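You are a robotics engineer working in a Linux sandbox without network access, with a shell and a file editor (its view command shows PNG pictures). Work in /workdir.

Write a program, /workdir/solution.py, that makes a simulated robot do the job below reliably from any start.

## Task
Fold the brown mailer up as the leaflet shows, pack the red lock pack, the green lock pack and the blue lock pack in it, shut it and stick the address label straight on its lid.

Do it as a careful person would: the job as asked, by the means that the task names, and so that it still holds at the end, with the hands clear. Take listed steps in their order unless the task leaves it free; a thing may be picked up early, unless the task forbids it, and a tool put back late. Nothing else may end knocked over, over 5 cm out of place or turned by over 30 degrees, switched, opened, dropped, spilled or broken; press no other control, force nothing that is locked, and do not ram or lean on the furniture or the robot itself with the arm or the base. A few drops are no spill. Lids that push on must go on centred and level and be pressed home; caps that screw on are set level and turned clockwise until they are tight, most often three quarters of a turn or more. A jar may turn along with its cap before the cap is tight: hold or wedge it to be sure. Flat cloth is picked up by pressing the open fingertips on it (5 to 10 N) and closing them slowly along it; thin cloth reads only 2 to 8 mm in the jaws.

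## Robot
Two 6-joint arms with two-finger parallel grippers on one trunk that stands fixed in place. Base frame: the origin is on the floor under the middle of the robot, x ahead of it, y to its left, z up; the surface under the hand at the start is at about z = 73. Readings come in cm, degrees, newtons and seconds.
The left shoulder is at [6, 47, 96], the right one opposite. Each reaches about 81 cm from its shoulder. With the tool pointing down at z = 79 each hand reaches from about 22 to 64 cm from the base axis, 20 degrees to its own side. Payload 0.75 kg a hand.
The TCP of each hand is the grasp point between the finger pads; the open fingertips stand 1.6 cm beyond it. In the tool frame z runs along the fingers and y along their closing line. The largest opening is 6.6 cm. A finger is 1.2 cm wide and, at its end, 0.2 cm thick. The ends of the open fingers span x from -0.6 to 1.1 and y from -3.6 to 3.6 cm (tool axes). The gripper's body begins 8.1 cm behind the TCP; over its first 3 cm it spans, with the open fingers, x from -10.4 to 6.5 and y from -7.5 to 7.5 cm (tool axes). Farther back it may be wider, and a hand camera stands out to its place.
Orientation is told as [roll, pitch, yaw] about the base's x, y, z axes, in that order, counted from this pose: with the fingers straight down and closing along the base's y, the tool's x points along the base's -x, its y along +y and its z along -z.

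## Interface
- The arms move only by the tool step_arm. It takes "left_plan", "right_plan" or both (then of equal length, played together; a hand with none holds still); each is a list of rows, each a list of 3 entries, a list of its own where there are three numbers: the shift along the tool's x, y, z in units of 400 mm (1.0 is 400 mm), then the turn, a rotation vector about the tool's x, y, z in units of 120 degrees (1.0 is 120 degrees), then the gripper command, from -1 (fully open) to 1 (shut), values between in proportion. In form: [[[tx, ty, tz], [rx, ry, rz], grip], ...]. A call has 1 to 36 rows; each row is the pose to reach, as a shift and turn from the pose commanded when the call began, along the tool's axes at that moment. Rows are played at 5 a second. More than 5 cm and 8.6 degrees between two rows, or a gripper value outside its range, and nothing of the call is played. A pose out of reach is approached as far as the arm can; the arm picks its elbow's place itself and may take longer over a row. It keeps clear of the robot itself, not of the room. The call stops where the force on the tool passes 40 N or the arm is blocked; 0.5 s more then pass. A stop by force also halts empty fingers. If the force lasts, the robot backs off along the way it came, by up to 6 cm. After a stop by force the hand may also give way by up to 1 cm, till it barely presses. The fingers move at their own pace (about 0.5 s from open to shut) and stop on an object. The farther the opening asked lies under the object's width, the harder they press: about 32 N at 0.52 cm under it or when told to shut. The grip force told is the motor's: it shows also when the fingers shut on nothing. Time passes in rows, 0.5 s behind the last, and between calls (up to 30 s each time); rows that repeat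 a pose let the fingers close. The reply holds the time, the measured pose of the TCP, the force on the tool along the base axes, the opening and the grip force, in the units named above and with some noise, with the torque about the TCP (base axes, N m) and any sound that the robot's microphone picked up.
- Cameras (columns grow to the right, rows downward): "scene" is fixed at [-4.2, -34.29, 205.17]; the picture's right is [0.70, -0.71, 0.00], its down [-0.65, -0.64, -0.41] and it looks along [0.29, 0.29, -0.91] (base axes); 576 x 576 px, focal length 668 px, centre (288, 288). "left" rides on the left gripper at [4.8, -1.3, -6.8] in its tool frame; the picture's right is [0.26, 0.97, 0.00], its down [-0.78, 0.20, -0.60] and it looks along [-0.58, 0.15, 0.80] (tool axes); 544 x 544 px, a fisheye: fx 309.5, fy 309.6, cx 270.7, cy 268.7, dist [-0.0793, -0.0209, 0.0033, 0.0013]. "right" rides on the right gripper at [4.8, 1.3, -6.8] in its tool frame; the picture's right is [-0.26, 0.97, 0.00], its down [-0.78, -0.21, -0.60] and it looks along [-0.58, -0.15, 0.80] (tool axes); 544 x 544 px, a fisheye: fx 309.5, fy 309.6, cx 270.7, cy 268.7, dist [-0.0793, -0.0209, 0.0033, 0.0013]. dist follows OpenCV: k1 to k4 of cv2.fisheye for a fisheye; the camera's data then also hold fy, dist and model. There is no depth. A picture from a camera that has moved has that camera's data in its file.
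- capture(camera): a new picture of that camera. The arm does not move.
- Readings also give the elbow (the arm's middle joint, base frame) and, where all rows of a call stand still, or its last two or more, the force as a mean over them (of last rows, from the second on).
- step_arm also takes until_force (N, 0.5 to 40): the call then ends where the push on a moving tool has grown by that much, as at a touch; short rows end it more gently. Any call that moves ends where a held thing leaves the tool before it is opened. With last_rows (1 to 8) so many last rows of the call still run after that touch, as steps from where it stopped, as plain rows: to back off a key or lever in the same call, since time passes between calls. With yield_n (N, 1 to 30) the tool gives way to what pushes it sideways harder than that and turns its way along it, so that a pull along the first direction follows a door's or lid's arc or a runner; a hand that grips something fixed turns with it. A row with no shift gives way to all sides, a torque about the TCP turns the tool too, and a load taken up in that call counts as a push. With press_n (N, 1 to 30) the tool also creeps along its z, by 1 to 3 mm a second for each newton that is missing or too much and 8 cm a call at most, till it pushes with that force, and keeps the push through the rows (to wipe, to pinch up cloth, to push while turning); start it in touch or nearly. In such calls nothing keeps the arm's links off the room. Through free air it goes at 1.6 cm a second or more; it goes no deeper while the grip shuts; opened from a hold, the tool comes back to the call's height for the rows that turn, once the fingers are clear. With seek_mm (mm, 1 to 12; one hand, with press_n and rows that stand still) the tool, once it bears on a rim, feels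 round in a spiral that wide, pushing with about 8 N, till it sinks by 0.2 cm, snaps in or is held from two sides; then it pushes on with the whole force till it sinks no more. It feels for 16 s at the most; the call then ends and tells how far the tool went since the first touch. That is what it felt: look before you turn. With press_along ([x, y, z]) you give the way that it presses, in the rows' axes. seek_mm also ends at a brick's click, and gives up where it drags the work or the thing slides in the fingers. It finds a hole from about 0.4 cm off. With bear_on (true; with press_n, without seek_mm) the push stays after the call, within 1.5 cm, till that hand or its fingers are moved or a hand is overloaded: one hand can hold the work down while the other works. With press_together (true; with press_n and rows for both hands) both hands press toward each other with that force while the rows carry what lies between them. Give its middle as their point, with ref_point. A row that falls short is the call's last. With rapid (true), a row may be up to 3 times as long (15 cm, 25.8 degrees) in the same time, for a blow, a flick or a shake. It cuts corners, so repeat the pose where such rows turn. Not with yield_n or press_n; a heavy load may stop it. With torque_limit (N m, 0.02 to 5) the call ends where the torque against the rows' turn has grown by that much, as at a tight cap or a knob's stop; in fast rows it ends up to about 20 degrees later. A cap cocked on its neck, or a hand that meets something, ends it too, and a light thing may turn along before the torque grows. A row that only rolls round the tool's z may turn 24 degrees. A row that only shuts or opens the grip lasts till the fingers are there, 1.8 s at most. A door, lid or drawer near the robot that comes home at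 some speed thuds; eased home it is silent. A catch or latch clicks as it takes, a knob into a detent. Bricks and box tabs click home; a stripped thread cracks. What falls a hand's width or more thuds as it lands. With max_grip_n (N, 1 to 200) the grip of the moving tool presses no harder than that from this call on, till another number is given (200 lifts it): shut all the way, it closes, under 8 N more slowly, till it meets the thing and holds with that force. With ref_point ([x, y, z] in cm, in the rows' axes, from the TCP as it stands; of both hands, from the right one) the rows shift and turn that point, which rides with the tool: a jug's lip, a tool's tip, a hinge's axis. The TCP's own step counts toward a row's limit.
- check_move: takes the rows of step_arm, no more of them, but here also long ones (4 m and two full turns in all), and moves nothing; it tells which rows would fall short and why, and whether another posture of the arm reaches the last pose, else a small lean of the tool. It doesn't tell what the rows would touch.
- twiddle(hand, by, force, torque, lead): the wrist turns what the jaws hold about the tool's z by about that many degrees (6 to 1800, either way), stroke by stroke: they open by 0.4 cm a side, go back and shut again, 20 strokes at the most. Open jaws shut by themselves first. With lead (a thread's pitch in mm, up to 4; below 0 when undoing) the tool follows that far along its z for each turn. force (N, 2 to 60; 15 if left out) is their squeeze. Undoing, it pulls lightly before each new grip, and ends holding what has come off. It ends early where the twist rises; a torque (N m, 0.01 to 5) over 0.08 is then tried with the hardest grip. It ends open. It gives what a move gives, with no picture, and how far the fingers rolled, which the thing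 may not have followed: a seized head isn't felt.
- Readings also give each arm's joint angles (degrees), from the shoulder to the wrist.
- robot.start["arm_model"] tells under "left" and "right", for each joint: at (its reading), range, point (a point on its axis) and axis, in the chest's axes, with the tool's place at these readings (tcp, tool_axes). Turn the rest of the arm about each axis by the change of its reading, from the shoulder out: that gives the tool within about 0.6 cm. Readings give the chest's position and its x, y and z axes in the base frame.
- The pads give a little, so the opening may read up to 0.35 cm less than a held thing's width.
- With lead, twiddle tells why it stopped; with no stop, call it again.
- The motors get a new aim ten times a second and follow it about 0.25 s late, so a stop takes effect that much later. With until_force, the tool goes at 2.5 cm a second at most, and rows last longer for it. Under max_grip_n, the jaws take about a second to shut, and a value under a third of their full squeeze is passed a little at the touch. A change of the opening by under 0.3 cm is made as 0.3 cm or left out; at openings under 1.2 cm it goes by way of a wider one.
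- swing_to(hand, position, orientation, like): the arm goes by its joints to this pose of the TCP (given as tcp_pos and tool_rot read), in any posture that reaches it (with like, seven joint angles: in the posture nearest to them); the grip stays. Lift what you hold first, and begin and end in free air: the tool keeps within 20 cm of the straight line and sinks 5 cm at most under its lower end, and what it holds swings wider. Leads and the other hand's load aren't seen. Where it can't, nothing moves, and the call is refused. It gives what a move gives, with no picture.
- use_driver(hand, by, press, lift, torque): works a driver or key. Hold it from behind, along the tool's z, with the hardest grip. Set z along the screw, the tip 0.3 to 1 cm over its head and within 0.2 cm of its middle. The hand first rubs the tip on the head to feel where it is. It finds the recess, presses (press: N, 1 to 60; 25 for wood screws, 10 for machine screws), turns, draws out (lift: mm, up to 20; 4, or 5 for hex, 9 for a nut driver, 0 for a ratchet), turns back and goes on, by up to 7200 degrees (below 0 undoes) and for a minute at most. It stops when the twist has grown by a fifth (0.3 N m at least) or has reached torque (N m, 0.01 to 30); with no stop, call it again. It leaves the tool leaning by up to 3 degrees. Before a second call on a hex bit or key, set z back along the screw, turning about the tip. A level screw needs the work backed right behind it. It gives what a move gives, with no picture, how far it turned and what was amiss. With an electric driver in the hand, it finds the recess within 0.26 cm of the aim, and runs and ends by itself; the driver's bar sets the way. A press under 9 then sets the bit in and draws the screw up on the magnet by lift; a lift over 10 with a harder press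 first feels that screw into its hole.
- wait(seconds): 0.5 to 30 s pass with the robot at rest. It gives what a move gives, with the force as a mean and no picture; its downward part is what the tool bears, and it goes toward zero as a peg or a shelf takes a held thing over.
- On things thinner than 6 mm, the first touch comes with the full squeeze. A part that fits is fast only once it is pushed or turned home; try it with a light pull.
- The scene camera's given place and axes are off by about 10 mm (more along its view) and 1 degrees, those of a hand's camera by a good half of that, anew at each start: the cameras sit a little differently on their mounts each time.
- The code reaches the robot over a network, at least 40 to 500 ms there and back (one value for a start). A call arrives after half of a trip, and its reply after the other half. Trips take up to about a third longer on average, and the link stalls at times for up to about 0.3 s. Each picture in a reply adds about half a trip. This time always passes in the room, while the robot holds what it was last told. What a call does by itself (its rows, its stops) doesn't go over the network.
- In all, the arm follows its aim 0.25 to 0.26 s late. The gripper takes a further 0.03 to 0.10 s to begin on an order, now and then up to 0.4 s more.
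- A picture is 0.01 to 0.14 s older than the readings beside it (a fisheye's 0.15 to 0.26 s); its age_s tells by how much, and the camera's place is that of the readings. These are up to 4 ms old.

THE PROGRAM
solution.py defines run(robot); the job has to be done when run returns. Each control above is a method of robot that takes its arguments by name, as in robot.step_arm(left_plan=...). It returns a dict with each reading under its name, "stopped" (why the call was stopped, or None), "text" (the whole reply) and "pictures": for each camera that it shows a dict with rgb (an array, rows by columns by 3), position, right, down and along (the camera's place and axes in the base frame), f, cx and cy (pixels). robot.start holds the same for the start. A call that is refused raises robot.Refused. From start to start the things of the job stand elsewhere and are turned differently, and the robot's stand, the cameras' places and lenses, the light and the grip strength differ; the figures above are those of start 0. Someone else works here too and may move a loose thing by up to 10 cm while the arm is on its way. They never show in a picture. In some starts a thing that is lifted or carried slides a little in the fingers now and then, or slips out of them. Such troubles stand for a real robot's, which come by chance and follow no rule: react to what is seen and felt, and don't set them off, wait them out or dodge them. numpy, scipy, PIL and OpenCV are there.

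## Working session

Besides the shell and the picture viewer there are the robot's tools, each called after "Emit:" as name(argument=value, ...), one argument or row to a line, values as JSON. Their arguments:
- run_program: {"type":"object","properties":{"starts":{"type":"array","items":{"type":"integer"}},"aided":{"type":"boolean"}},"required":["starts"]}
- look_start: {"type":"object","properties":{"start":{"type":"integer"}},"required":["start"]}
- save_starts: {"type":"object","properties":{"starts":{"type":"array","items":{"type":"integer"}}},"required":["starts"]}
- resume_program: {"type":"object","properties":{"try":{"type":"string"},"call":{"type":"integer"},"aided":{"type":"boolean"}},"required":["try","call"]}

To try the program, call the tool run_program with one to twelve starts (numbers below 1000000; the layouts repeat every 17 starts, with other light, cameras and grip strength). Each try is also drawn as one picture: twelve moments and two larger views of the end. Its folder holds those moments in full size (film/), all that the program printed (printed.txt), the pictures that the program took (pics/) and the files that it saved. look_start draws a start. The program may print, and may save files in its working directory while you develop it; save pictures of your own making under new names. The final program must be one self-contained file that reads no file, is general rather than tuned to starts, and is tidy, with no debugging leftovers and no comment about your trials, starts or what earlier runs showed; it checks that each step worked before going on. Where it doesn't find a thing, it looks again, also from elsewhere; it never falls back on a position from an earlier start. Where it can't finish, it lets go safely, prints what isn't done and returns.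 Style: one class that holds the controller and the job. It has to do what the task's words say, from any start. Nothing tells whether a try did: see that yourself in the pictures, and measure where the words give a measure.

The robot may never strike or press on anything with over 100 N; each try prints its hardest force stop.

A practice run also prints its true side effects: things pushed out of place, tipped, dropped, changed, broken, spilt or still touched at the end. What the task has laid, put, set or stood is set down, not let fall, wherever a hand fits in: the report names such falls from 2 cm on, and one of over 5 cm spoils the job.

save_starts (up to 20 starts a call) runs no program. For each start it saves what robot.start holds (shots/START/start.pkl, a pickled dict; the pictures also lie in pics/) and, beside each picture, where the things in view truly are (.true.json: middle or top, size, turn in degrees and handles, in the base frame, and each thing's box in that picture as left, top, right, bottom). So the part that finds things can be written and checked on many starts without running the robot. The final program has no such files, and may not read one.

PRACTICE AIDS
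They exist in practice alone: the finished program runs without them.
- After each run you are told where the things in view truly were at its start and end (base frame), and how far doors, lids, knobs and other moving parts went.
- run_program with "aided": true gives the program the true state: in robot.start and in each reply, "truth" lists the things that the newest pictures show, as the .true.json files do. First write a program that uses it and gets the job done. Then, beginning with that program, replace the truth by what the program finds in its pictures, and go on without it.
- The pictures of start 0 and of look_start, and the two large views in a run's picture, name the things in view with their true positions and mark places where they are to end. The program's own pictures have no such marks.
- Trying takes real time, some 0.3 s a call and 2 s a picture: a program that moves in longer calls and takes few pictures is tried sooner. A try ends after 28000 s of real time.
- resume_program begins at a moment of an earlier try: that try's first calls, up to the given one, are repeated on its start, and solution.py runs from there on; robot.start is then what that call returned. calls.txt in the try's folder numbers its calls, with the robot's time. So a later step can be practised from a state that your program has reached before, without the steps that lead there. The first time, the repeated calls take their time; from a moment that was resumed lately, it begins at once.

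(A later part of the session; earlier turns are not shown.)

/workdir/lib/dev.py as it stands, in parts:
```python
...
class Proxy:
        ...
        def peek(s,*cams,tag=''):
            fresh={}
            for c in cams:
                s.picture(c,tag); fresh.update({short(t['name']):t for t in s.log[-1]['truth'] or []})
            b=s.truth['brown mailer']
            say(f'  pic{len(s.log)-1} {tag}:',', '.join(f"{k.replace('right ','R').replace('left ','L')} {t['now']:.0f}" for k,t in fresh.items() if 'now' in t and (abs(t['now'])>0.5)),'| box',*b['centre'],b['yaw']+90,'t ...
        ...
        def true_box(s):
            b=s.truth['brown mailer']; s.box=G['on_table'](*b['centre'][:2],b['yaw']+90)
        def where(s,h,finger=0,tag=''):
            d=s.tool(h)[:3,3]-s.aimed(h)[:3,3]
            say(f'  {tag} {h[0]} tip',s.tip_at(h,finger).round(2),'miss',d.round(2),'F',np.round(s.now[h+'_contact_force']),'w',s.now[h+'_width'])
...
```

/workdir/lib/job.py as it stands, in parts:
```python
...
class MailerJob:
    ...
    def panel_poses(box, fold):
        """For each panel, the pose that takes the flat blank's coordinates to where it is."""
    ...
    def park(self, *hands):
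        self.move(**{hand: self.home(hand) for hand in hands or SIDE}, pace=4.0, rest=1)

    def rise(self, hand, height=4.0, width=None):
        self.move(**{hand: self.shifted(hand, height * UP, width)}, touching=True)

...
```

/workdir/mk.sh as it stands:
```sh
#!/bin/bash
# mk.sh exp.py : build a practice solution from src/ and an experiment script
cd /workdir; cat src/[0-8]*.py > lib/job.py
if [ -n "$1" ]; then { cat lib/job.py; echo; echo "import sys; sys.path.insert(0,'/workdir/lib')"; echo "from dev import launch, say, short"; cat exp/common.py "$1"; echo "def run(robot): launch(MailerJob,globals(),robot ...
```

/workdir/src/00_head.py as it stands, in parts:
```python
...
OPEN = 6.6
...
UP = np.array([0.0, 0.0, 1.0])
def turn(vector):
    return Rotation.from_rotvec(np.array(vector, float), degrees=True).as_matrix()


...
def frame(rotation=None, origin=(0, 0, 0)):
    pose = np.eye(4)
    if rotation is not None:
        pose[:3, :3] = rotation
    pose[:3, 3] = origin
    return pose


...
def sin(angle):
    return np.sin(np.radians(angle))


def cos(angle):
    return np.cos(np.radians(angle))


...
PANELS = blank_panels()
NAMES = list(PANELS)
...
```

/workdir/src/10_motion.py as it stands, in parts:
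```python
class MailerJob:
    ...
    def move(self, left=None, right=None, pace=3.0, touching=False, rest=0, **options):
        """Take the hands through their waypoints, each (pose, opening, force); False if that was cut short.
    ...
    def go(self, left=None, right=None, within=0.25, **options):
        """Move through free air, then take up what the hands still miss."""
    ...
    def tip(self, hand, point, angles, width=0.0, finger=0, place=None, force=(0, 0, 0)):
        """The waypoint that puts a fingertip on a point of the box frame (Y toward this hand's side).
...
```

```bash
cd /workdir; cat src/20_vision.py src/30_hands.py src/50_fold.py lib/dev.py exp/common.py
```

```text
    # ------------------------------------------------------------------ pictures

    @staticmethod
    def camera_pose(shot):
        axes = np.stack([shot['right'], shot['down'], shot['along']], 1)
        return frame(Rotation.from_matrix(axes).as_matrix(), shot['position'])

    def picture(self, hand):
        return self.develop(hand, self.robot.capture(camera=hand)['pictures'][hand])

    def develop(self, hand, shot):
        """A view: the picture, its camera's true pose, its colours and what the hands may hide."""
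        joints = self.joints(hand, self.camera_pose(shot) @ inverse(self.mount[hand]))
        view = dict(hand=hand, joints=joints, lens=np.array(shot['dist']), rgb=shot['rgb'],
                    focus=np.array([shot['f'], shot['fy']]), centre=np.array([shot['cx'], shot['cy']]))
        self.place_camera(view)
        smooth = np.log(gaussian_filter(shot['rgb'].astype(np.float32), (0.8, 0.8, 0)) + 4)
        view['light'] = smooth.mean(-1)
        view['hidden'] = self.hidden_by_hands(view)
        tint = np.stack([smooth[..., 0] - smooth[..., 2], smooth[..., 0] - smooth[..., 1]], -1)
        if hand not in self.grey:
            self.grey[hand] = self.table_tint(view, tint)
        warm, red = np.moveaxis(tint - self.grey[hand], -1, 0)
        view['warm'], view['red'] = warm, red
        view['card'] = (np.clip((warm - 0.08) / 0.24, 0, 1) * np.clip((0.62 * warm + 0.14 - red) / 0.08, 0, 1)
                        * np.clip((view['light'] - 2.9) / 0.3, 0, 1))
        return view

    def place_camera(self, view):
        hand = view['hand']
        view['pose'] = self.forward(hand, view['joints'] + self.offset[hand]) @ self.mount[hand] @ self.mount_error[hand]

    def table_tint(self, view, tint):
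        """The colour cast of this camera, from the greyer part of what lies on the table."""
        spots = np.array([[x, y, TABLE] for x in range(20, 60) for y in range(-30, 30)])
        pixels = self.project(view, spots)
        clear = (self.sample(view['hidden'], pixels, 1) < 0.5) & (self.sample(view['light'], pixels) > 4.2)
        tints = np.stack([self.sample(tint[..., k], pixels[clear]) for k in range(2)], 1)
        return np.median(tints[tints[:, 0] < np.percentile(tints[:, 0], 10) + 0.15], axis=0)

    @staticmethod
    def project(view, points, pose=None):
        seen = carry(inverse(view['pose'] if pose is None else pose), points)
        radius = np.hypot(seen[..., 0], seen[..., 1]) + 1e-9
        angle = np.arctan2(radius, seen[..., 2])
        near = np.minimum(angle, 1.3)
        bent = near * np.polyval(np.r_[view['lens'][::-1], 1], near * near) + angle - near
        return view['centre'] + view['focus'] * seen[..., :2] * (bent / radius)[..., None]

    @staticmethod
    def rays(view, pixels):
        """Directions in the base frame along which these pixels look."""
        flat = (np.asarray(pixels, float) - view['centre']) / view['focus']
        bent = np.linalg.norm(flat, axis=-1, keepdims=True) + 1e-9
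        angles = np.linspace(0, 1.3, 200)
        angle = np.interp(bent, angles * np.polyval(np.r_[view['lens'][::-1], 1], angles ** 2), angles)
        return np.concatenate([flat / bent * np.sin(angle), np.cos(angle)], -1) @ view['pose'][:3, :3].T

    @staticmethod
    def sample(image, pixels, beyond=0.0):
        return map_coordinates(image, [pixels[..., 1], pixels[..., 0]], order=1, cval=beyond)

    @staticmethod
    def hand_blocks(width, body=True):
        """The corners of the convex blocks that make up a hand, in its tool frame."""
        def block(*levels):
            return np.array([[x, y, z] for xs, ys, z in levels for x in xs for y in ys])

        blocks = []
        for s in (1, -1):
            tip = ((-0.3, 0.8), s * (width / 2 + np.array([0, 0.2])), 1.6)
            root = ((-2.7, 2.7), s * (width / 2 + np.array([0.4, 2.8])), -5.3)
            slide = ((-2.7, 2.7), s * (width / 2 + np.array([-1.0, 3.6])), -7.8)
            blocks += [block(tip, root), block(root, slide)]
        if body:
            blocks += [block(((-2.5, 2), (-7.6, 7.6), -7.8), ((-2.5, 2), (-7.6, 7.6), -10.6)),
                       block(((2, 6.6), (-3, 3), -6.8), ((2, 6.6), (-3, 3), -10.5)),
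                       block(((-11.8, -2), (-2.4, 2.4), -9.2), ((-11.8, -2), (-2.4, 2.4), -14.3)),
                       block(((-3.5, 3.5), (-3.5, 3.5), -10.6), ((-3.5, 3.5), (-3.5, 3.5), -24))]
        return blocks

    def hidden_by_hands(self, view):
        """A mask of what the hands or the robot's platform may cover, and of the picture's dark rim."""
        hand, mask = view['hand'], np.zeros(view['rgb'].shape[:2], np.uint8)
        own = view['pose'] @ inverse(self.mount[hand] @ self.mount_error[hand])
        blocks = [carry(own, block) for block in self.hand_blocks(self.now[hand + '_width'], body=False)]
        blocks += [carry(self.tool(OTHER[hand]), block) for block in self.hand_blocks(self.now[OTHER[hand] + '_width'])]
        blocks += [np.array([[x, y + dy, z] for x in (8, 18) for dy in (0, 10) for z in (77.5, 83.7)])
                   for y in range(-50, 50, 10)]
        shares = np.linspace(0, 1, 7)[:, None, None, None]
        for block in blocks:
            points = (block[:, None] * shares + block[None] * (1 - shares)).reshape(-1, 3)
            ahead = unit(carry(inverse(view['pose']), points))[:, 2] > 0.25
            if ahead.sum() > 2:
                cv2.fillConvexPoly(mask, cv2.convexHull(self.project(view, points[ahead]).astype(np.int32)), 1)
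        rows, columns = np.indices(mask.shape)
        mask[np.hypot(columns - view['centre'][0], rows - view['centre'][1]) > 292] = 1
        return cv2.dilate(mask, np.ones((13, 13), np.uint8)).astype(np.float32)

    # ------------------------------------------------------------------ the mailer in pictures

    def prepare_blank(self):
        """A map of which panel lies where on the flat blank, and sample points along all outlines."""
        self.panel_map = np.full((1280, 1280), -1, np.int16)
        rim = []
        for index, (_, _, _, outline) in enumerate(PANELS.values()):
            outline = np.array(outline, float)
            cv2.fillPoly(self.panel_map, [np.round((outline[:, ::-1] + 32) * 20).astype(np.int32)], index)
            for a, b in zip(outline, np.roll(outline, -1, 0)):
                length = np.linalg.norm(b - a)
                if length > 1.2:
                    rim += [[index, *(a + (b - a) * share / length), CARD / 2, *(b - a) / length, 0]
                            for share in np.linspace(0.4, length - 0.4, int(length / 0.55))]
        rim = np.array(rim)
        self.rim_panel, self.rim_point, self.rim_along = rim[:, 0].astype(int), rim[:, 1:4], rim[:, 4:]

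    @staticmethod
    def panel_poses(box, fold):
        """For each panel, the pose that takes the flat blank's coordinates to where it is."""
        poses = {'base': box}
        for name, (parent, crease, (x, y), _) in list(PANELS.items())[1:]:
            pivot, cross = np.array([x * crease, y * crease, CARD / 2]), np.array([[0, 0, -x], [0, 0, -y], [x, y, 0]])
            rotation = np.eye(3) + sin(fold[name]) * cross + (1 - cos(fold[name])) * cross @ cross
            poses[name] = poses[parent] @ frame(rotation, pivot - rotation @ pivot)
        return np.array(list(poses.values()))

    def first_hit(self, poses, eye, directions):
        """For each ray, the index of the nearest panel that it meets (-1 for none) and how far off that is."""
        hit, depth = np.full(len(directions), -1), np.full(len(directions), np.inf)
        for index, pose in enumerate(poses):
            start, along = (eye - pose[:3, 3]) @ pose[:3, :3], directions @ pose[:3, :3]
            reach = (CARD / 2 - start[2]) / (along[:, 2] + 1e-9)
            cells = np.clip((start[:2] + reach[:, None] * along[:, :2] + 32) * 20 + 0.5, 0, 1279).astype(int)
            met = (self.panel_map[cells[:, 0], cells[:, 1]] == index) & (reach > 0) & (reach < depth)
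            hit[met], depth[met] = index, reach[met]
        return hit, depth

    @staticmethod
    def placed(poses, panels, points):
        return np.einsum('nij,nj->ni', poses[panels, :3, :3], points) + poses[panels, :3, 3]

    def contour(self, view, poses):
        """The card's visible edges: panel, point on the blank, pixel, outward normal, and whether free of card behind."""
        eye, panels = view['pose'][:3, 3], self.rim_panel
        points = self.placed(poses, panels, self.rim_point)
        along = np.einsum('nij,nj->ni', poses[panels, :3, :3], self.rim_along)
        sight = unit(points - eye)
        across = unit(np.cross(along, sight))
        (one, near), (two, far) = (self.first_hit(poses, eye, unit(sight + s * 0.013 * across)) for s in (1, -1))
        flip = one == panels
        across[flip] *= -1
        beyond, gap = np.where(flip, two, one), np.where(flip, far, near) - np.linalg.norm(points - eye, axis=1)
        normals = poses[:, :3, 2]
        flush = (beyond >= 0) & (np.abs((normals[panels] * normals[beyond]).sum(1)) > 0.93) & (np.abs(gap) < 1.0)
        keep = ((one == panels) != (two == panels)) & ~flush & (gap > -0.8)
        flat = self.rim_point + np.sign((normals[panels] * across).sum(1))[:, None] * [0, 0, CARD / 2]
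        points = self.placed(poses, panels, flat)
        pixels = self.project(view, points)
        tangent = unit(self.project(view, points + 0.05 * along) - pixels)
        normal = tangent[:, ::-1] * [1, -1]
        normal *= np.sign(((self.project(view, points + 0.05 * across) - pixels) * normal).sum(1))[:, None]
        keep &= self.sample(view['hidden'], pixels, 1) < 0.5
        return panels[keep], flat[keep], pixels[keep], normal[keep], beyond[keep] < 0

    def match_edges(self, view, poses, reach):
        """Where the picture shows each predicted edge, searched along its normal."""
        panels, flat, pixels, normal, free = self.contour(view, poses)
        steps = np.arange(-reach - 4, reach + 4.1, 0.5)
        line = pixels[:, None] + steps[:, None] * normal[:, None]
        card, light = self.sample(view['card'], line), self.sample(view['light'], line)
        covered = self.sample(view['hidden'], line, 1) > 0.5
        outline = 0.5 * (card[:, :-16] - card[:, 16:]) * 0.5 + 0.4 * (card[:, 4:-12] - card[:, 12:-4])
        outline += 0.35 * (card[:, 6:-10] - card[:, 10:-6])
        inner = np.minimum(np.abs(light[:, 6:-10] - light[:, 10:-6]) * 4, 1) * np.minimum(card[:, 2:-14], card[:, 14:-2])
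        score = np.where(free[:, None], outline, inner) * ~covered[:, 8:-8]
        best = (score * (1 - 0.4 * (steps[8:-8] / reach) ** 2)).argmax(1)
        found = score[np.arange(len(best)), best] > np.where(free, 0.4, 0.25)
        return dict(panels=panels, flat=flat, normal=normal, free=free, found=found,
                    pixels=pixels + steps[8:-8][best][:, None] * normal)

    def track(self, views, box, fold, loose=None, box_spread=3.0, camera_spread=(0.3, 0.08), reaches=(16, 10, 6, 4, 3)):
        """Fit the box's place, the loose creases (name: spread) and a small error of each camera to the edges.

        Gives the box, the creases, the cameras' poses and the last matches, with how far off each is.
        """
        loose = loose or {}
        spread = np.r_[box_spread * np.array([1, 1, 4]), list(loose.values()),
                       np.tile(np.repeat(camera_spread, 3), len(views))]

        def unpack(x):
            x = x * spread
            angles = {**fold, **{name: fold[name] + change for name, change in zip(loose, x[3:])}}
            errors = x[3 + len(loose):].reshape(-1, 6)
            cameras = [view['pose'] @ frame(turn(e[:3]), e[3:]) for view, e in zip(views, errors)]
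            return box @ frame(turn([0, 0, x[2]]), [x[0], x[1], 0]), angles, cameras

        def misses(x):
            place, angles, cameras = unpack(x)
            poses = self.panel_poses(place, angles)
            return np.concatenate([((self.project(view, self.placed(poses, m['panels'], m['flat']), camera)
                                     - m['pixels']) * m['normal']).sum(1)
                                   for view, camera, m in zip(views, cameras, matches)])

        x = np.zeros(len(spread))
        for reach in reaches:
            place, angles, cameras = unpack(x)
            poses = self.panel_poses(place, angles)
            matches = [self.match_edges({**view, 'pose': camera}, poses, reach) for view, camera in zip(views, cameras)]
            edges = {key: np.concatenate([m[key] for m in matches]) for key in ('panels', 'free', 'found')}
            miss = misses(x)
            slope = np.stack([(misses(x + 1e-3 * step) - miss) * 1e3 for step in np.eye(len(x))], 1)
            scale, step = max(1.0, reach / 4), np.zeros(len(x))
            for _ in range(8):
                weight = edges['found'] * np.where(edges['free'], 1, 0.4) / (1 + ((miss + slope @ step) / scale) ** 2)
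                weighted = slope.T * weight / (3 * scale) ** 2
                step = -np.linalg.solve(weighted @ slope + np.eye(len(x)), weighted @ miss + x)
            x = x + step
        edges['miss'] = np.abs(misses(x))
        edges['good'] = edges['found'] & (edges['miss'] < 2)
        return (*unpack(x), edges)

    def search(self, views, fold, around, span, turns, grain):
        """The place of the box, within a span of a guess, that best covers the brown in the views."""
        poses, probes = self.panel_poses(around, fold), []
        for view in views:
            panels, flat, pixels, normal, free = self.contour({**view, 'hidden': 0 * view['hidden']}, poses)
            take = np.flatnonzero(free)[::max(1, free.sum() // 70)]
            points = self.placed(poses, panels[take], flat[take])
            depth = np.linalg.norm(points - view['pose'][:3, 3], axis=1, keepdims=True)
            outward = unit(self.rays(view, pixels[take] + 2 * normal[take]) - self.rays(view, pixels[take]))
            inside, outside = (carry(inverse(around), points + s * outward * (0.6 * grain + 0.01 * depth)) for s in (-1, 1))
            evidence = np.where(view['hidden'] > 0.5, 0, 2 * view['card'] - 1)
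            probes.append((view, gaussian_filter(evidence, 2), inside, outside))
        steps = np.arange(-span, span + 0.01, grain)
        shifts = np.array([[x, y, 0] for x in steps for y in steps])
        best, most = around, -np.inf
        for yaw in turns:
            turned, score = around @ frame(turn([0, 0, yaw])), 0
            for view, evidence, inside, outside in probes:
                card, clear = (self.sample(evidence, self.project(view, carry(turned, points) + shifts[:, None]))
                               for points in (inside, outside))
                score = score + (card + np.minimum(card, -clear)).sum(1)
            if score.max() > most:
                best, most = frame(None, shifts[score.argmax()]) @ turned, score.max()
        return best

    # ------------------------------------------------------------------ calibration

    def calibrate(self):
        """Find the flat blank, and from views of it the joints' offsets and the cameras' seats."""
        stations = (([33, 17, 92], [0, 10, 0]), ([31, 14, 85], [0, 0, -45]), ([32, 13, 85], [32, 0, 0]),
                    ([33, 17, 85], [0, -25, 90]), ([31, 18, 85], [0, 0, 75]))
        views = []
        for point, angles in stations:
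            self.move(**{hand: self.tip(hand, np.subtract(point, TABLE * UP), angles, OPEN, place=FLOOR)
                         for hand in SIDE}, pace=4.0, rest=2)
            views += [self.picture(hand) for hand in SIDE]
        if not self.adjust(views):
            raise Failed('the flat mailer was not found')
        return views

    def adjust(self, views):
        self.box = self.search(views[:2], self.fold, on_table(28, 0, 5), 18, range(-48, 49, 6), 2.0)
        sightings = []
        for view in views:
            start = self.search([view], self.fold, self.box, 3, range(-9, 10, 3), 0.75)
            _, _, (camera,), edges = self.track([view], start, self.fold, box_spread=1e-3, camera_spread=(3, 1),
                                                reaches=(24, 20, 14, 9, 6, 4, 3))
            if edges['good'].sum() > max(40, 0.4 * len(edges['good'])):
                sightings.append((view, inverse(start) @ camera))
        spread = np.tile([1, 1, 1, 2.5, 1.5, 1.5, 0.5, 0.5, 0.5, 0.35, 0.35, 0.35], 2)

        def misses(x):
            self.box, found = on_table(*x[:3]), []
            for hand, values in zip(SIDE, x[3:].reshape(2, 12)):
                self.offset[hand], self.mount_error[hand] = values[:6], frame(turn(values[6:9]), values[9:])
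            for view, seen in sightings:
                self.place_camera(view)
                error = view['pose'] @ inverse(self.box @ seen)
                below = np.r_[view['pose'][:2, 3] + 6 * view['pose'][:2, 2], TABLE]
                found += [*(carry(error, below) - below) / 0.1, *turn_of(error[:3, :3]) / 0.4]
            return np.r_[found, x[3:] / spread]

        fit = least_squares(misses, np.r_[self.box[:2, 3], heading(self.box), np.zeros(24)], loss='soft_l1')
        errors = np.linalg.norm(misses(fit.x)[:-24].reshape(-1, 6), axis=1)
        return all(sum(view['hand'] == hand and error < 5 for (view, _), error in zip(sightings, errors)) >= 4
                   for hand in SIDE)


    # ------------------------------------------------------------------ common moves

    def home(self, hand):
        return self.tip(hand, [31, 25, 21], [0, 10, 0], OPEN, place=FLOOR)

    def park(self, *hands):
        self.move(**{hand: self.home(hand) for hand in hands or SIDE}, pace=4.0, rest=1)

    def rise(self, hand, height=4.0, width=None):
        self.move(**{hand: self.shifted(hand, height * UP, width)}, touching=True)

    def strain(self, hand, pose):
        """How far a pose lies out of the arm's reach or too near the platform, in cm."""
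        start, joints = self.home(hand)[0], np.array([45, 15, 85, 0, 80, 45.0])
        for share in (0, 0.5, 1):
            joints = self.solve(hand, between(start, pose, share), joints)
        distance, angle = apart(self.forward(hand, joints), pose)
        x, _, z = carry(pose, np.concatenate(self.hand_blocks(OPEN))).T
        return distance + angle / 5 + max(0, np.minimum(20.3 - x, 86 - z).max()) + max(0, 22 - joints[2]) / 10

    def look(self, hands=SIDE, loose=None, span=4, views=None):
        """Follow the box and its loose creases in new pictures; gives the matched edges."""
        views = views or [self.picture(hand) for hand in hands]
        start = self.search(views, self.fold, self.box, span, range(-2 * span, 2 * span + 1, 4), 1.0) if span else self.box
        self.box, self.fold, _, edges = self.track(views, start, self.fold, loose)
        return edges

    def hold(self, hand, point, angles=(0, -20, 90), width=OPEN, above=5.0):
        """Press the card on the table with the fingertips."""
        self.move(**{hand: [self.tip(hand, [*point, z], angles, width) for z in (above, 1.2)]})
        self.move(**{hand: [self.tip(hand, [*point, CARD], angles, width, force=-force * UP) for force in (0, 12)]},
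                  pace=1.0, touching=True)

    def drag(self, goal, spots):
        """Slide the flat blank to a place under one fingertip of each hand."""
        start, ways = self.box, {}
        self.move(**{hand: [self.tip(hand, [*spots[hand], z], [0, 0, 0]) for z in (6, 1.2)] for hand in SIDE})
        for hand in SIDE:
            poses = [self.tip(hand, [*spots[hand], CARD], [0, 0, 0], place=between(start, goal, share))[0]
                     for share in (0, 0, 0, 0.33, 0.67, 1)]
            along = unit(poses[-1][:3, 3] - poses[0][:3, 3])
            ways[hand] = [(pose, 0.0, force) for pose, force in zip(poses, [0 * UP, -6 * UP] + [3 * along - 6 * UP] * 4)]
        self.move(**ways, pace=1.2, touching=True)
        self.box = goal
        self.move(**{hand: [self.shifted(hand, z * UP) for z in (0.5, 6)] for hand in SIDE}, touching=True)

    # ------------------------------------------------------------------ folding

    def lift_edge(self, hand, pivot, length, yaw, angle):
        """Raise a flat flap by its free edge, while the other hand presses the card down in line with it.

        The card is slid against a planted fingertip, which then carries the edge up round the crease.
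        """
        outward = np.array([sin(yaw), cos(yaw), 0])

        def at(angle, radius, height=0.0, push=0.0, press=0.0):
            radial = cos(angle) * outward + sin(angle) * UP
            return self.tip(hand, [*pivot, height] + radius * radial, [12, 0, yaw], OPEN, -1, force=-push * radial - press * UP)

        self.go(**{hand: [at(0, length + 0.75, 5), at(0, length + 0.75, 1.2)]})
        self.move(**{hand: [at(0, length + 0.75), at(0, length + 0.75, press=6)]}, pace=0.7, touching=True)
        toward, holder = self.box[:3, :3] @ (outward * [1, SIDE[hand], 0]), OTHER[hand]
        self.move(**{holder: self.shifted(holder, 0.9 * toward, force=9 * toward - 12 * UP)}, pace=0.5, touching=True)
        planted = self.tip_at(hand, -1) - [*pivot, 0]
        self.box = frame(None, toward * (planted @ outward - length - 0.1)) @ self.box
        level = planted[2]
        self.move(**{hand: [at(0, length, level, 10, 3), at(0, length, level + 0.1, 10)]}, touching=True)
        self.move(**{hand: [at(a, length, level + 0.1, 10) for a in np.linspace(0, angle, int(angle / 5))[1:]]},
                  touching=True, rest=3)
        self.move(**{hand: [at(angle, length + 0.5), at(angle - 10, length + 3)],
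                     holder: self.shifted(holder, [0, 0, 0], force=-12 * UP)}, pace=1.0, touching=True)

    def on_back(self, angle, box=None):
        """The frame in which the flat blank's coordinates hold for a back wall at this angle."""
        return self.panel_poses(self.box if box is None else box, {**self.fold, 'back': angle})[NAMES.index('back')]
"""Practice harness: logging, truth, resuming."""
import pickle, glob, copy, builtins, time, traceback, numpy as np
from scipy.spatial.transform import Rotation
np.set_printoptions(precision=2,suppress=True,linewidth=200)
def say(*a):
    with open('out.txt','a') as f: builtins.print(*a,file=f)
SKIP=('watch','wanted','truth','trace','robot','now','panel_map','rim_panel','rim_point','rim_along','log','marks')
SHORT={'front wall':'front','back wall':'back','tuck flap':'tuck','lid wing':'wing','outer wall':'outer','wall top':'top','inner wall':'inner'}
def short(n):
    n=n.replace('brown mailer ','')
    for k,v in SHORT.items(): n=n.replace(k,v)
    return n
class Proxy:
    def __init__(s,r): s.r=r; s.start=r.start; s.Refused=r.Refused; s.calls=0; s.last=None; s.job=None
    def __getattr__(s,k):
        f=getattr(s.r,k)
        def g(**kw):
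            o=f(**kw); s.calls+=1; s.last=o
            if 'clock' in o: s.reading=o
            for t in o.get('truth') or []: s.job.truth[short(t['name'])]=t
            if k!='capture':
                extra=[l[:170] for l in o['text'].split('\n') if l.strip() and not l.startswith(('clock','left_','right_','chest','left joints','right joints','stops so'))]
                if extra and k!='check_move': say(f'   !{s.calls} [{o.get("clock")}]',*extra)
            return o
        return g
def harness(Job,G):
    class Dev(Job):
        def __init__(s,robot):
            p=Proxy(robot); p.job=s; s.truth={}; s.log=[]; s.trace=[]; s.marks=[]; s.stage=None; s.verbose=False; s.wanted=[]; s.watch=None
            if robot.start.get('clock',0)>0:
                s.robot=p; s.now=robot.start; s.prepare_blank(); key=s.key(); best=None
                for f in sorted(glob.glob('/workdir/runs/*/marks.pkl')):
                    for k,calls,st in pickle.load(open(f,'rb')):
                        d=np.abs(k-key).max()
                        if best is None or d<=best[0]+1e-9: best=(d,calls,st,f)
                s.force={h:np.zeros(3) for h in G['SIDE']}; s.bend={h:np.zeros(6) for h in G['SIDE']}; s.__dict__.update(best[2]); p.calls=best[1]; say('resumed',round(best[0],2),best[3][14:-10],s.stage)
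            else: super().__init__(p)
            for t in robot.start.get('truth') or []: s.truth[short(t['name'])]=t
        def play(s,rows,**kw):
            if s.verbose:
                cmd={}
                for h in rows[0]:
                    q=s.joints(h); cmd[h]=[]
                    for r in rows: q=s.solve(h,r[h][0],q); cmd[h].append(q)
            ok=super().play(rows,**kw)
            s.check(rows)
            if s.watch: s.watch()
            if s.verbose: s.trace.append(dict(ok=ok,cmd=cmd,q={h:s.joints(h) for h in cmd},aim=dict(s.aim),sag=dict(s.sag),slack=dict(s.slack),F={h:s.now[h+'_contact_force']+s.now[h+'_torque'] for h in cmd}))
            return ok
        def lead(s,hand,pose,force):
            c=super().lead(hand,pose,force); s.wanted.append((hand,pose,G['apart'](s.aimed(hand),pose))); return c
        def check(s,rows):
            worst={}; n=len(rows[0])
            for i,(h,p,(d,a)) in enumerate(s.wanted):
                w=rows[min(i//n,len(rows)-1)][h][1]; B=s.hand_blocks(w); P=G['carry'](p,np.concatenate(B)); body=P[np.concatenate(B)[:,2]<0]
                for k,v in (('reach',d+a/5-0.15),('table',73.5-body[:,2].min()),('platform',np.minimum(19.5-P[:,0],85.2-P[:,2]).max()),('leaflet',np.minimum(P[:,0]-60.5-0.3*(P[:,2]-73),20-P[:,1]).max())):
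                    if v>0: worst[h[0]+' '+k]=round(float(max(v,worst.get(h[0]+' '+k,0))),1)
            if worst: say(f'   ?{s.robot.calls}',worst)
            s.wanted=[]
        def key(s): return np.r_[s.now['clock'],s.now['left_tcp_pos'],s.now['right_tcp_pos'],s.now['left_tool_rot'],s.now['right_tool_rot']]
        def mark(s,name):
            if 'clock' not in (s.robot.last or {'clock':0}): s.now=s.robot.wait(seconds=0.5)
            s.stage=name; say(f'== {name} @{s.robot.calls} t={s.now["clock"]}')
            s.marks.append((s.key(),s.robot.calls,copy.deepcopy({k:v for k,v in s.__dict__.items() if k not in SKIP})))
            pickle.dump(s.marks,open('marks.pkl','wb'))
        def picture(s,hand,tag=''):
            o=s.robot.capture(camera=hand); shot=o['pictures'][hand]
            s.log.append(dict(cam=hand,tag=tag or s.stage,pic=shot,truth=o.get('truth'),now={k:v for k,v in s.now.items() if k not in('pictures','truth','arm_model','text')},
                state=copy.deepcopy({k:v for k,v in s.__dict__.items() if k not in SKIP})))
            return s.develop(hand,shot) if hand!='scene' else None
        def peek(s,*cams,tag=''):
            fresh={}
            for c in cams:
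                s.picture(c,tag); fresh.update({short(t['name']):t for t in s.log[-1]['truth'] or []})
            b=s.truth['brown mailer']
            say(f'  pic{len(s.log)-1} {tag}:',', '.join(f"{k.replace('right ','R').replace('left ','L')} {t['now']:.0f}" for k,t in fresh.items() if 'now' in t and (abs(t['now'])>0.5)),'| box',*b['centre'],b['yaw']+90,'tilt',b['tilt'])
        def look(s,hands=('left','right'),loose=None,span=4,views=None):
            n=len(s.log); e=super().look(hands,loose,span,views); b=s.truth.get('brown mailer'); T={}
            for x in s.log[n:]: T.update({short(t['name']):t.get('now') for t in x['truth'] or []})
            err=np.r_[s.box[:2,3]-b['centre'][:2],G['heading'](s.box)-b['yaw']-90].round(1) if b and 'brown mailer' in T else ''
            say(f'  look{len(s.log)-1}',s.box[:2,3].round(1),round(G['heading'](s.box),1),'err',err,f"good {e['good'].sum()}/{len(e['good'])}",*[f"{k.replace('right ','R').replace('left ','L')} {s.fold[k]:.0f}/{T.get(k) if T.get(k) is None else round(T[k])}" for k in loose or {}])
            return e
        def true_box(s):
            b=s.truth['brown mailer']; s.box=G['on_table'](*b['centre'][:2],b['yaw']+90)
        def where(s,h,finger=0,tag=''):
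            d=s.tool(h)[:3,3]-s.aimed(h)[:3,3]
            say(f'  {tag} {h[0]} tip',s.tip_at(h,finger).round(2),'miss',d.round(2),'F',np.round(s.now[h+'_contact_force']),'w',s.now[h+'_width'])
        def finish(s):
            pickle.dump(s.log,open('log.pkl','wb')); pickle.dump(s.trace,open('trace.pkl','wb')); say(f'end @{s.robot.calls} t={s.now["clock"]}')
    return Dev
def launch(Job,G,robot,script):
    j=harness(Job,G)(robot)
    try: script(j)
    except Exception: say(traceback.format_exc()[-1500:])
    finally: j.finish()
def offline(Job,e):
    """A job object in the state of a logged picture."""
    j=Job.__new__(Job); j.prepare_blank(); j.__dict__.update(copy.deepcopy(e['state'])); j.now=e['now']; return j
def true_line(j):
    l=j.truth['address label']; lab=on_table(*l['centre'][:2],l['yaw']+90)
    return max(-9,carry(lab,corners([12,12,7])+[3.9,0,0])[:,1].max()+24)
```

```bash
cd /workdir; cat src/25_things.py src/40_packs.py; cat exp/e5.py exp/e6.py exp/e8.py exp/e9.py exp/e10.py; ls runs start0/pics; cat lib/view.py
```

```text
    # ------------------------------------------------------------------ packs and label in pictures

    @staticmethod
    def paint(view, colour):
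        """Where the picture shows a pack's colour."""
        warm, red = view['warm'], view['red']
        mask = {'red': (red > 0.7) & (warm > 0.7), 'green': (red < -0.4) & (warm - red > 0.1),
                'blue': (warm < -0.55) & (warm - red < -0.25)}[colour]
        mask = (mask & (view['hidden'] < 0.5) & (view['light'] > 2.6)).astype(np.uint8)
        return cv2.morphologyEx(mask, cv2.MORPH_OPEN, np.ones((2, 2), np.uint8), anchor=(0, 0)) & mask

    def on_level(self, view, pixels, height):
        """The points that these pixels show, if they lie this high over the table."""
        eye, rays = view['pose'][:3, 3], self.rays(view, pixels)
        return eye + rays * ((TABLE + height - eye[2]) / np.minimum(rays[..., 2:], -1e-3))

    def see_pack(self, view, colour, level=0.0):
        """A pack's pose from its outline and how well that is seen, or None."""
        pixels = np.argwhere(self.paint(view, colour))[:, ::-1]
        spots = self.on_level(view, pixels, level + 1.5)
        near = (spots[:, 0] > 14) & (spots[:, 0] < 72) & (spots[:, 1] > -28) & (spots[:, 1] < 44)
        pixels, spots, found = pixels[near], spots[near], []
        while len(pixels) > 40 and len(found) < 3:
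            part = np.linalg.norm(spots - np.median(spots[np.linalg.norm(spots - spots[0], axis=1) < 9], 0), axis=1) < 7
            part[0] = True
            if part.sum() > 40:
                found.append(self.fit_pack(view, pixels[part], spots[part].mean(0), level))
            pixels, spots = pixels[~part], spots[~part]
        return max((sight for sight in found if sight[1] > 0), key=lambda sight: sight[1], default=None)

    def fit_pack(self, view, pixels, middle, level):
        def filled(points):
            hull = cv2.convexHull(np.round(points * 8).astype(np.int32))
            return cv2.fillConvexPoly(np.zeros(view['hidden'].shape, np.uint8), hull, 1, shift=3)

        def pose(x):
            return frame(turn([0, 0, x[2]]), [x[0], x[1], TABLE + level])

        def outline(x):
            return self.project(view, carry(pose(x), corners(PACK)))

        seen, clear = filled(pixels), view['hidden'] < 0.5
        rim = np.argwhere(seen > cv2.erode(seen, np.ones((3, 3), np.uint8)))[::2, ::-1]
        free = self.sample(cv2.dilate(view['hidden'], np.ones((7, 7), np.uint8)), rim) < 0.5

        def misses(x):
            miss = outside(outline(x), rim)
            return np.r_[np.where(free, miss, np.maximum(miss, 0)), 0.3 * (x[:2] - middle[:2])]

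        x = min((least_squares(misses, [*middle[:2], yaw], loss='soft_l1', x_scale=[1, 1, 15], max_nfev=20)
                 for yaw in (0, 60, 120)), key=lambda fit: fit.cost).x
        model = filled(outline(x))
        overlap = (seen & model)[clear].sum() / max(1, (seen | model)[clear].sum())
        shown = model[clear].sum() / max(1, model.sum())
        return pose(x), (overlap > 0.78 and shown > 0.5) * overlap * shown ** 3 * np.sqrt(model.sum())

    def see_packs(self, views, colours=COLOURS):
        """Note the best sighting of each pack in these views; gives the colours that were seen."""
        seen = []
        for colour in colours:
            sights = [sight for sight in (self.see_pack(view, colour) for view in views) if sight]
            if sights:
                self.packs[colour] = max(sights, key=lambda sight: sight[1])[0]
                seen.append(colour)
        return seen

    # ------------------------------------------------------------------ handling the packs

    def pack_grasp(self, pack, yaw, pitch, height=0.0, width=OPEN):
        return self.tip('left', [0, 0, 0.7 + height], [0, pitch, yaw], width, place=pack)

    def choose_grasp(self, pack, goals):
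        """The grasp (yaw, pitch) and the first of the goals that the left hand reaches with it."""
        def cost(place, yaw, pitch):
            pose = self.pack_grasp(place, yaw, pitch)[0]
            x, y, z = carry(pose, np.concatenate(self.hand_blocks(OPEN))).T
            leaflet = np.minimum(x - 60 - 0.3 * (z - TABLE), min(27, place[1, 3]) - y).max()
            return self.strain('left', pose) + 0.3 * max(0, leaflet)

        grasps = [(yaw, pitch) for pitch in (0, 12, -12, 25, -25, 35, -35) for yaw in (0, 180)]
        costs = {grasp: cost(pack, *grasp) + abs(grasp[1]) / 200 for grasp in grasps}
        options = []
        for goal in goals:
            for grasp in sorted(grasps, key=costs.get)[:6]:
                options.append((costs[grasp] + cost(goal, *grasp), grasp, goal))
                if options[-1][0] < 0.3:
                    return options[-1][1:]
        return min(options, key=lambda option: option[0])[1:]

    def pick(self, colour, goals):
        """Take up a pack so that it can be set on one of the goals; gives the grasp and that goal."""
        for _ in range(3):
            grasp, goal = self.choose_grasp(self.packs[colour], goals)
            before = self.packs[colour]
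            self.move(left=self.pack_grasp(before, *grasp, 8), pace=4.0, rest=2)
            sight = self.see_pack(self.picture('left'), colour, before[2, 3] - TABLE)
            if sight is None:
                self.find_packs([colour])
                continue
            pack = sight[0] if sight[0][:3, 0] @ before[:3, 0] > 0 else sight[0] @ frame(turn([0, 0, 180]))
            self.packs[colour] = pack
            if np.max(np.divide(apart(pack, before), [2, 15])) > 1:
                continue
            self.go(left=self.pack_grasp(pack, *grasp, 2.2))
            self.move(left=self.pack_grasp(pack, *grasp), pace=1.5)
            self.grip('left', 3.5)
            held = abs(self.now['left_width'] - PACK[1]) < 0.6
            if held and self.move(left=self.pack_grasp(pack, *grasp, 3, 3.5), touching=True):
                return grasp, goal
            self.grip('left', OPEN)
            self.rise('left', 6)
        raise Failed(f'the {colour} pack could not be picked up')

    def set_down(self, colour, grasp, goal, width=OPEN):
        """Lower the held pack on its goal and let go."""
        done = (self.go(left=self.pack_grasp(goal, *grasp, 2.6, 3.5))
                and self.move(left=self.pack_grasp(goal, *grasp, -0.1, 3.5), pace=1.0, touching=True))
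        self.grip('left', width)
        self.packs[colour] = goal
        self.rise('left', 7)
        return done

    def find_packs(self, colours=COLOURS):
        """Look over the table with the left hand till these packs have been seen."""
        missing = list(colours)
        for point, angles in (([38, 20, 20], [0, 10, 0]), ([50, 18, 18], [0, 15, 0]), ([30, 24, 16], [0, 0, 0]),
                              ([44, 24, 20], [0, -10, 70]), ([36, 4, 24], [10, 10, 0])):
            self.move(left=self.tip('left', point, angles, OPEN, place=FLOOR), pace=4.0, rest=2)
            seen = self.see_packs([self.picture('left')], missing)
            missing = [colour for colour in missing if colour not in seen]
            if not missing:
                return
        raise Failed(f'the {missing[0]} pack was not found')

    def clearance(self, place, zones, colour):
        """The gap between a pack at this place and the zones, and that between its grasp and the other packs."""
        rim = carry(place, [[x, y, 0] for x in np.linspace(-3.6, 3.6, 5) for y in (-2.4, 0, 2.4)])
        wide = np.r_[rim, carry(place, [[x, y, 0] for x in (-1.2, 1.2) for y in (-4.0, 4.0)])]
        others = [carry(pack, corners(PACK + [0, 1.5, 0])) for name, pack in self.packs.items() if name != colour]
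        return (min(outside(zone, rim).min() for zone in zones),
                min(outside(other, wide).min() for other in others))

    def parking_spots(self, colour, zones):
        """Places for a pack outside the zones, the farthest into the table's far left corner first."""
        spots = []
        for yaw in (0, 90):
            depth = PACK[yaw // 90] / 2
            for x in np.arange(59.5 - depth, 24, -1.0):
                for y in np.arange(self.leftmost, -5, -1.0):
                    spot = on_table(x, y, yaw)
                    if min(self.clearance(spot, zones, colour)) > 0.2:
                        spots.append(spot)
        spots.sort(key=lambda spot: -spot[1, 3] - 0.5 * spot[0, 3])
        piles = [frame(None, PACK[2] * UP) @ pack for name, pack in self.packs.items()
                 if name != colour and self.clearance(pack, zones, name)[0] > -0.5 and not self.covered(name)]
        return [spot @ frame(turn([0, 0, yaw])) for spot in spots[:8] or piles for yaw in (0, 180)]

    def covered(self, colour):
        """Whether another pack lies on this one."""
        gaps = [pack[:3, 3] - self.packs[colour][:3, 3] for pack in self.packs.values()]
        return any(gap[2] > 1 and np.hypot(*gap[:2]) < 5 for gap in gaps)

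    def make_room(self, zones):
        """Carry the packs that lie in these zones to free places."""
        for _ in range(8):
            crowding = [colour for colour in COLOURS if self.clearance(self.packs[colour], zones, colour)[0] < -0.5]
            if not crowding:
                return
            colour = max(crowding, key=lambda name: self.packs[name][0, 3])
            spots = self.parking_spots(colour, zones)
            if not spots:
                raise Failed(f'there is no room to put the {colour} pack aside')
            if not self.set_down(colour, *self.pick(colour, spots)):
                self.find_packs([colour])
        raise Failed('the packs could not be put aside')

    @staticmethod
    def work_zones(line):
        """What the blank and the hands sweep while it is folded with its middle on this y."""
        return [np.array([[x, y] for x in xs for y in (-40, line + reach)])
                for xs, reach in (((10, 48.5), 23.5), ((37, 45), 26), ((39, 49), 29.5), ((10, 55.5), 9))]
def script(j):
    h='right'; o='left'
    for roll in (12,):
        def P(a,r,dz=0,w=OPEN,ro=roll): return j.tip(h,[0,16.3+r*cos(a),r*sin(a)+dz],[ro,0,0],w,-1)
        j.go(right=[P(0,7.0,dz=6),P(0,7.0,dz=1.2)]); j.where(h,-1,'above')
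        j.move(right=P(0,7.0,dz=-0.25),pace=0.7,touching=True); j.where(h,-1,'planted'); j.where(o)
        j.move(left=j.shifted(o,j.box[:3,:3]@[0,-1.5,0]),pace=0.5,touching=True); j.where(h,-1,'butted'); j.where(o);  j.peek('right',tag='butted')
        y=j.tip_at(h,-1)[1]
        j.box=j.box@frame(None,[0,-(y-22.6),0])
        j.move(right=P(0,5.3,dz=0.2),pace=0.3,touching=True); j.where(h,-1,'eased'); j.peek('right',tag='eased')
        for a in (20,40,60,80):
            j.move(right=[P(a-10,5.2,0.2),P(a,5.2,0.2)],pace=0.5,touching=True); j.where(h,-1,a); j.peek('right',tag=a)
        j.move(right=P(75,9),pace=1,touching=True); j.peek('right',tag='off'); j.mark('lifted')
def script(j):
    h='right'; o='left'; j.true_box()
    rise(j,o,2); hold(j,o,(0,5.5),depth=0.6)
    def B(Y,z,ro,w): return j.tip(h,[0,Y,z],[ro,0,0],w,1)
    j.move(right=[B(21,9,30,0),B(23.5,4,40,0),B(22,1.5,45,0),B(20,1.5,45,0)],pace=2); j.where(h,1,'under'); j.peek('right',tag='under')
    for k,a in enumerate([(17.5,4.5,45,0),(13.7,7.4,45,3),(8.6,7.55,40,4.5),(5.8,5.4,25,4.4),(6.9,3.3,10,2.8),(7.8,2.3,3,1.8),(8.4,2.3,0,1.0)]):
        j.move(right=B(*a),pace=1,touching=True); j.where(h,1,a); j.peek('right',tag=k)
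    j.grip(h,0.3); j.peek('right',tag='shut'); j.mark('pinched')
    j.grip(h,5); j.peek('right',tag='open'); rise(j,h,8); j.peek('right','left',tag='off'); j.mark('rolled')
def script(j):
    V=j.calibrate(); say(j.see_packs([v for v in V if v['hand']=='left'])); j.mark('cal')
    j.leftmost=max(p[1,3] for p in j.packs.values())+1.5; j.line=true_line(j); say('line',j.line)
    j.park(); j.look()
    j.drag(on_table(26,j.line,0),{h:(9,12) for h in SIDE}); j.park(); j.look(); j.mark('dragged')
    j.find_packs(); j.make_room(j.work_zones(j.line)); j.park(); j.look(); j.mark('room')
def script(j):
    j.hold('right',(19.3,6.3),(0,-25,90)); j.where('right',tag='hold')
    j.lift_edge('left',(19.3,8.2),5.4,0,45); j.peek('left',tag='wing'); j.fold['left wing']=22
    j.rise('right',3); j.hold('right',(2.5,4)); j.look(loose={'left wing':10},span=0); j.mark('wing')
    def fork(th,X,Y,z,ro,yaw=0,w=OPEN): return j.tip('left',[X,Y,z],[ro,0,yaw],w,-1,place=j.on_back(th))
    j.go(left=[fork(0,19.3,16,5,35),fork(0,19.3,15,0.6,55)]); j.peek('left',tag='fork')
    j.move(left=fork(0,19.3,11,0.45,55),pace=1,touching=True); j.peek('left',tag='under')
    for a in [(4,19.3,9,0,57),(10,19.3,7.5,0,62),(20,20,7,0,72,8,5),(30,21.5,6.8,0,85,20,3),(40,22.3,6.8,0,90,30,2)]:
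        j.move(left=fork(*a),pace=1,touching=True); j.peek('left',tag=a[0])
    def pinch(th,box=None,w=0,out=0): return j.tip('left',[22.3+out*0.5,6.8+out*0.87,0.15],[90,0,30],w,0,place=j.on_back(th,box))
    j.move(left=pinch(40),pace=0.4,touching=True); j.grip('left',0); j.where('left',tag='pinch'); j.peek('left','right',tag='pinch')
    j.rise('right',6); j.park('right'); j.peek('right',tag='free'); j.mark('pinched')
    j.move(left=[pinch(a) for a in (50,60,70,80)],pace=2,touching=True); j.peek('right',tag=80)
    goal=on_table(41,j.line,0)
    j.move(left=pinch(80,goal),pace=1.5,touching=True); j.box=goal; j.peek('right',tag='moved')
    for th in (110,135,155):
        j.move(left=[pinch(a) for a in (th-18,th-9,th)],pace=2,touching=True); j.peek('right',tag=th)
    j.now=j.robot.wait(seconds=4)
    j.move(left=[pinch(a) for a in np.linspace(145,88,7)],pace=2.5,touching=True); j.grip('left',4)
    j.move(left=pinch(88,w=4,out=9),touching=True); j.peek('right','scene',tag='off'); j.mark('back')
def script(j):
    j.hold('right',(19.3,6.3),(0,-25,90)); j.where('right',tag='hold')
    def w(): j.where('left',-1); j.where('right'); j.peek('left')
    j.watch=w
    j.lift_edge('left',(19.3,8.2),5.4,0,45); j.watch=None; j.fold['left wing']=22
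    j.rise('right',3); j.hold('right',(2.5,4)); j.look(loose={'left wing':10},span=0); j.mark('wing')
runs:
002_start4
003_start4
004_start4
005_start4
006_start4
007_start4
008_start4
009_start4
010_start4
011_start21
011_start38
011_start4
012_start4
013_start4
013_start6
014_start4
015_start4
016_start4
017_start4
018_start4
019_start4
020_start4
021_start4
022_start4
023_start4
024_start4
025_start4

start0/pics:
000_left.json
000_left.png
000_right.json
000_right.png
000_scene.json
000_scene.png
import pickle,sys,glob,numpy as np,cv2
from PIL import Image, ImageDraw
def rundir(n=None):
    return sorted(glob.glob('/workdir/runs/*'))[-1] if n is None else glob.glob(f'/workdir/runs/{int(n):03d}_*')[0]
def log(n=None): return pickle.load(open(rundir(n)+'/log.pkl','rb'))
def sheet(ims,cols=4,size=None,names=None,out='/workdir/tmp/a.png'):
    size=size or 1600//cols
    t=[]
    for i,im in enumerate(ims):
        sc=size/max(im.shape[:2])
        a=cv2.resize(np.ascontiguousarray(im),None,fx=sc,fy=sc,interpolation=cv2.INTER_AREA if sc<1 else cv2.INTER_CUBIC)
        c=np.zeros((size if im.shape[0]>=im.shape[1] else a.shape[0],size,3),np.uint8); c[:min(size,a.shape[0]),:min(size,a.shape[1])]=a[:size,:size]
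        cv2.putText(c,str(names[i] if names else i),(3,14),0,0.5,(255,255,0),1); t.append(c)
    H=max(x.shape[0] for x in t); t=[np.pad(x,((0,H-x.shape[0]),(0,0),(0,0))) for x in t]
    while len(t)%cols: t.append(np.zeros_like(t[0]))
    Image.fromarray(np.vstack([np.hstack(t[i:i+cols]) for i in range(0,len(t),cols)])).save(out)
def up(e,gamma=1):
    im=e['pic']['rgb']; im=im if e['cam']=='scene' else im[::-1,::-1]
    return im if gamma==1 else (255*(im/255.)**gamma).astype(np.uint8)
if __name__=='__main__':
    a=sys.argv[1:]
    L=log(None if not a or a[0]=='-' else a[0])
    idx=eval(a[1]) if len(a)>1 else range(len(L))
    cols=int(a[2]) if len(a)>2 else 4
    size=int(a[3]) if len(a)>3 else None
    sheet([up(L[i],0.75) for i in idx],cols,size,names=[f"{i} {L[i]['cam']} {L[i]['tag']}" for i in idx])
```

View /workdir/start0/pics/000_scene.png

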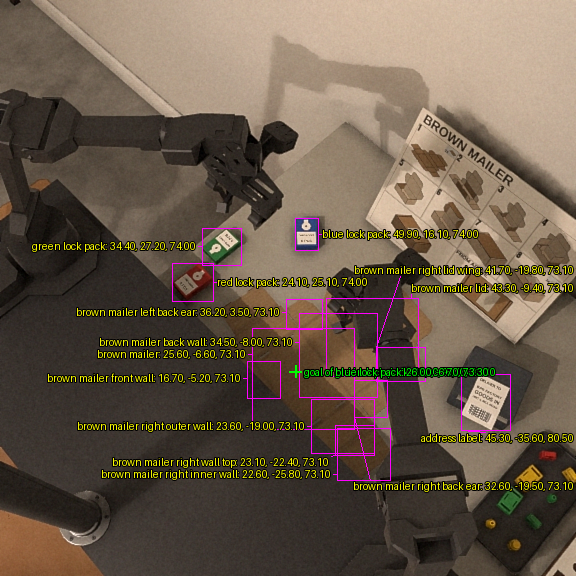

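```bash
cd /workdir; cat > src/50_fold.py <<'EOF'

    # ------------------------------------------------------------------ folding

    def on_panel(self, name, angle=None):
        """The frame in which the flat blank's coordinates hold for a panel, with its crease at this angle."""
        fold = self.fold if angle is None else {**self.fold, name: angle}
        return self.panel_poses(self.box, fold)[NAMES.index(name)]

    def lift_edge(self, hand, name, edge, yaw, angle, pitch=0, bias=0.0):
        """Raise a flat flap with one hand.

        One fingertip presses the card down by the crease, the other closes against the free
        edge and carries it up as the hand rolls.
        """
        outward = np.array([sin(yaw), cos(yaw), 0])
        length = np.dot([*edge, 0], outward) - PANELS[name][1]

        def at(angle, width, gap=0.0, height=0.0, press=0.0):
            level = frame(turn([0, 0, 0]), [0, 0, 0])
            point = [*edge, height + 0.55 * abs(sin(pitch))] + (gap + 0.1) * outward
            pose = self.tip(hand, point, [2.6 + bias, pitch, yaw], width, -1, place=self.on_panel(name, angle))[0]
            return pose, width, -press * UP

        self.go(**{hand: [at(0, OPEN, 0.6, 5), at(0, OPEN, 0.6, 1.2)]})
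        self.move(**{hand: [at(0, OPEN, 0.6), at(0, OPEN, 0.6, press=12)]}, pace=0.7, touching=True)
        tight = length - 0.7
        widths = np.linspace(OPEN, tight, int((OPEN - tight) / 0.31) + 1)[1:]
        shares = np.arange(1, len(widths) + 1) / len(widths)
        self.move(**{hand: [at(1.0 * share, width, 0.6 * (1 - share), press=12) for width, share in zip(widths, shares)]},
                  touching=True, rest=1)
        self.move(**{hand: [at(a, tight - 0.32 * (a > 2), press=12) for a in (2, 3.5, 6, 10)]}, touching=True)
        self.move(**{hand: [at(a, tight - 0.32, press=10) for a in np.linspace(10, angle, 8)[1:]]}, touching=True, rest=3)
        self.move(**{hand: [at(angle - 12, OPEN, 0.8, press=5), at(angle - 20, OPEN, 0.8, 1.0)]}, touching=True)
        self.rise(hand, 6)
EOF
cat > exp/e11.py <<'EOF'
def script(j):
    for h,name,edge,pitch in (('left','left wing',(19.3,13.6),-20),('right','right inner',(0,22.55),0),('left','left inner',(0,22.55),0)):
        def w(): j.where(h,-1); say('     grasp',j.now[h+'_grasp_force']); j.peek(h)
        j.watch=w
        j.lift_edge(h,name,edge,0,45,pitch); j.watch=None; j.park(h); j.peek('left','right'); j.true_box()
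EOF
./mk.sh exp/e11.py
```

```text
(no output)
```

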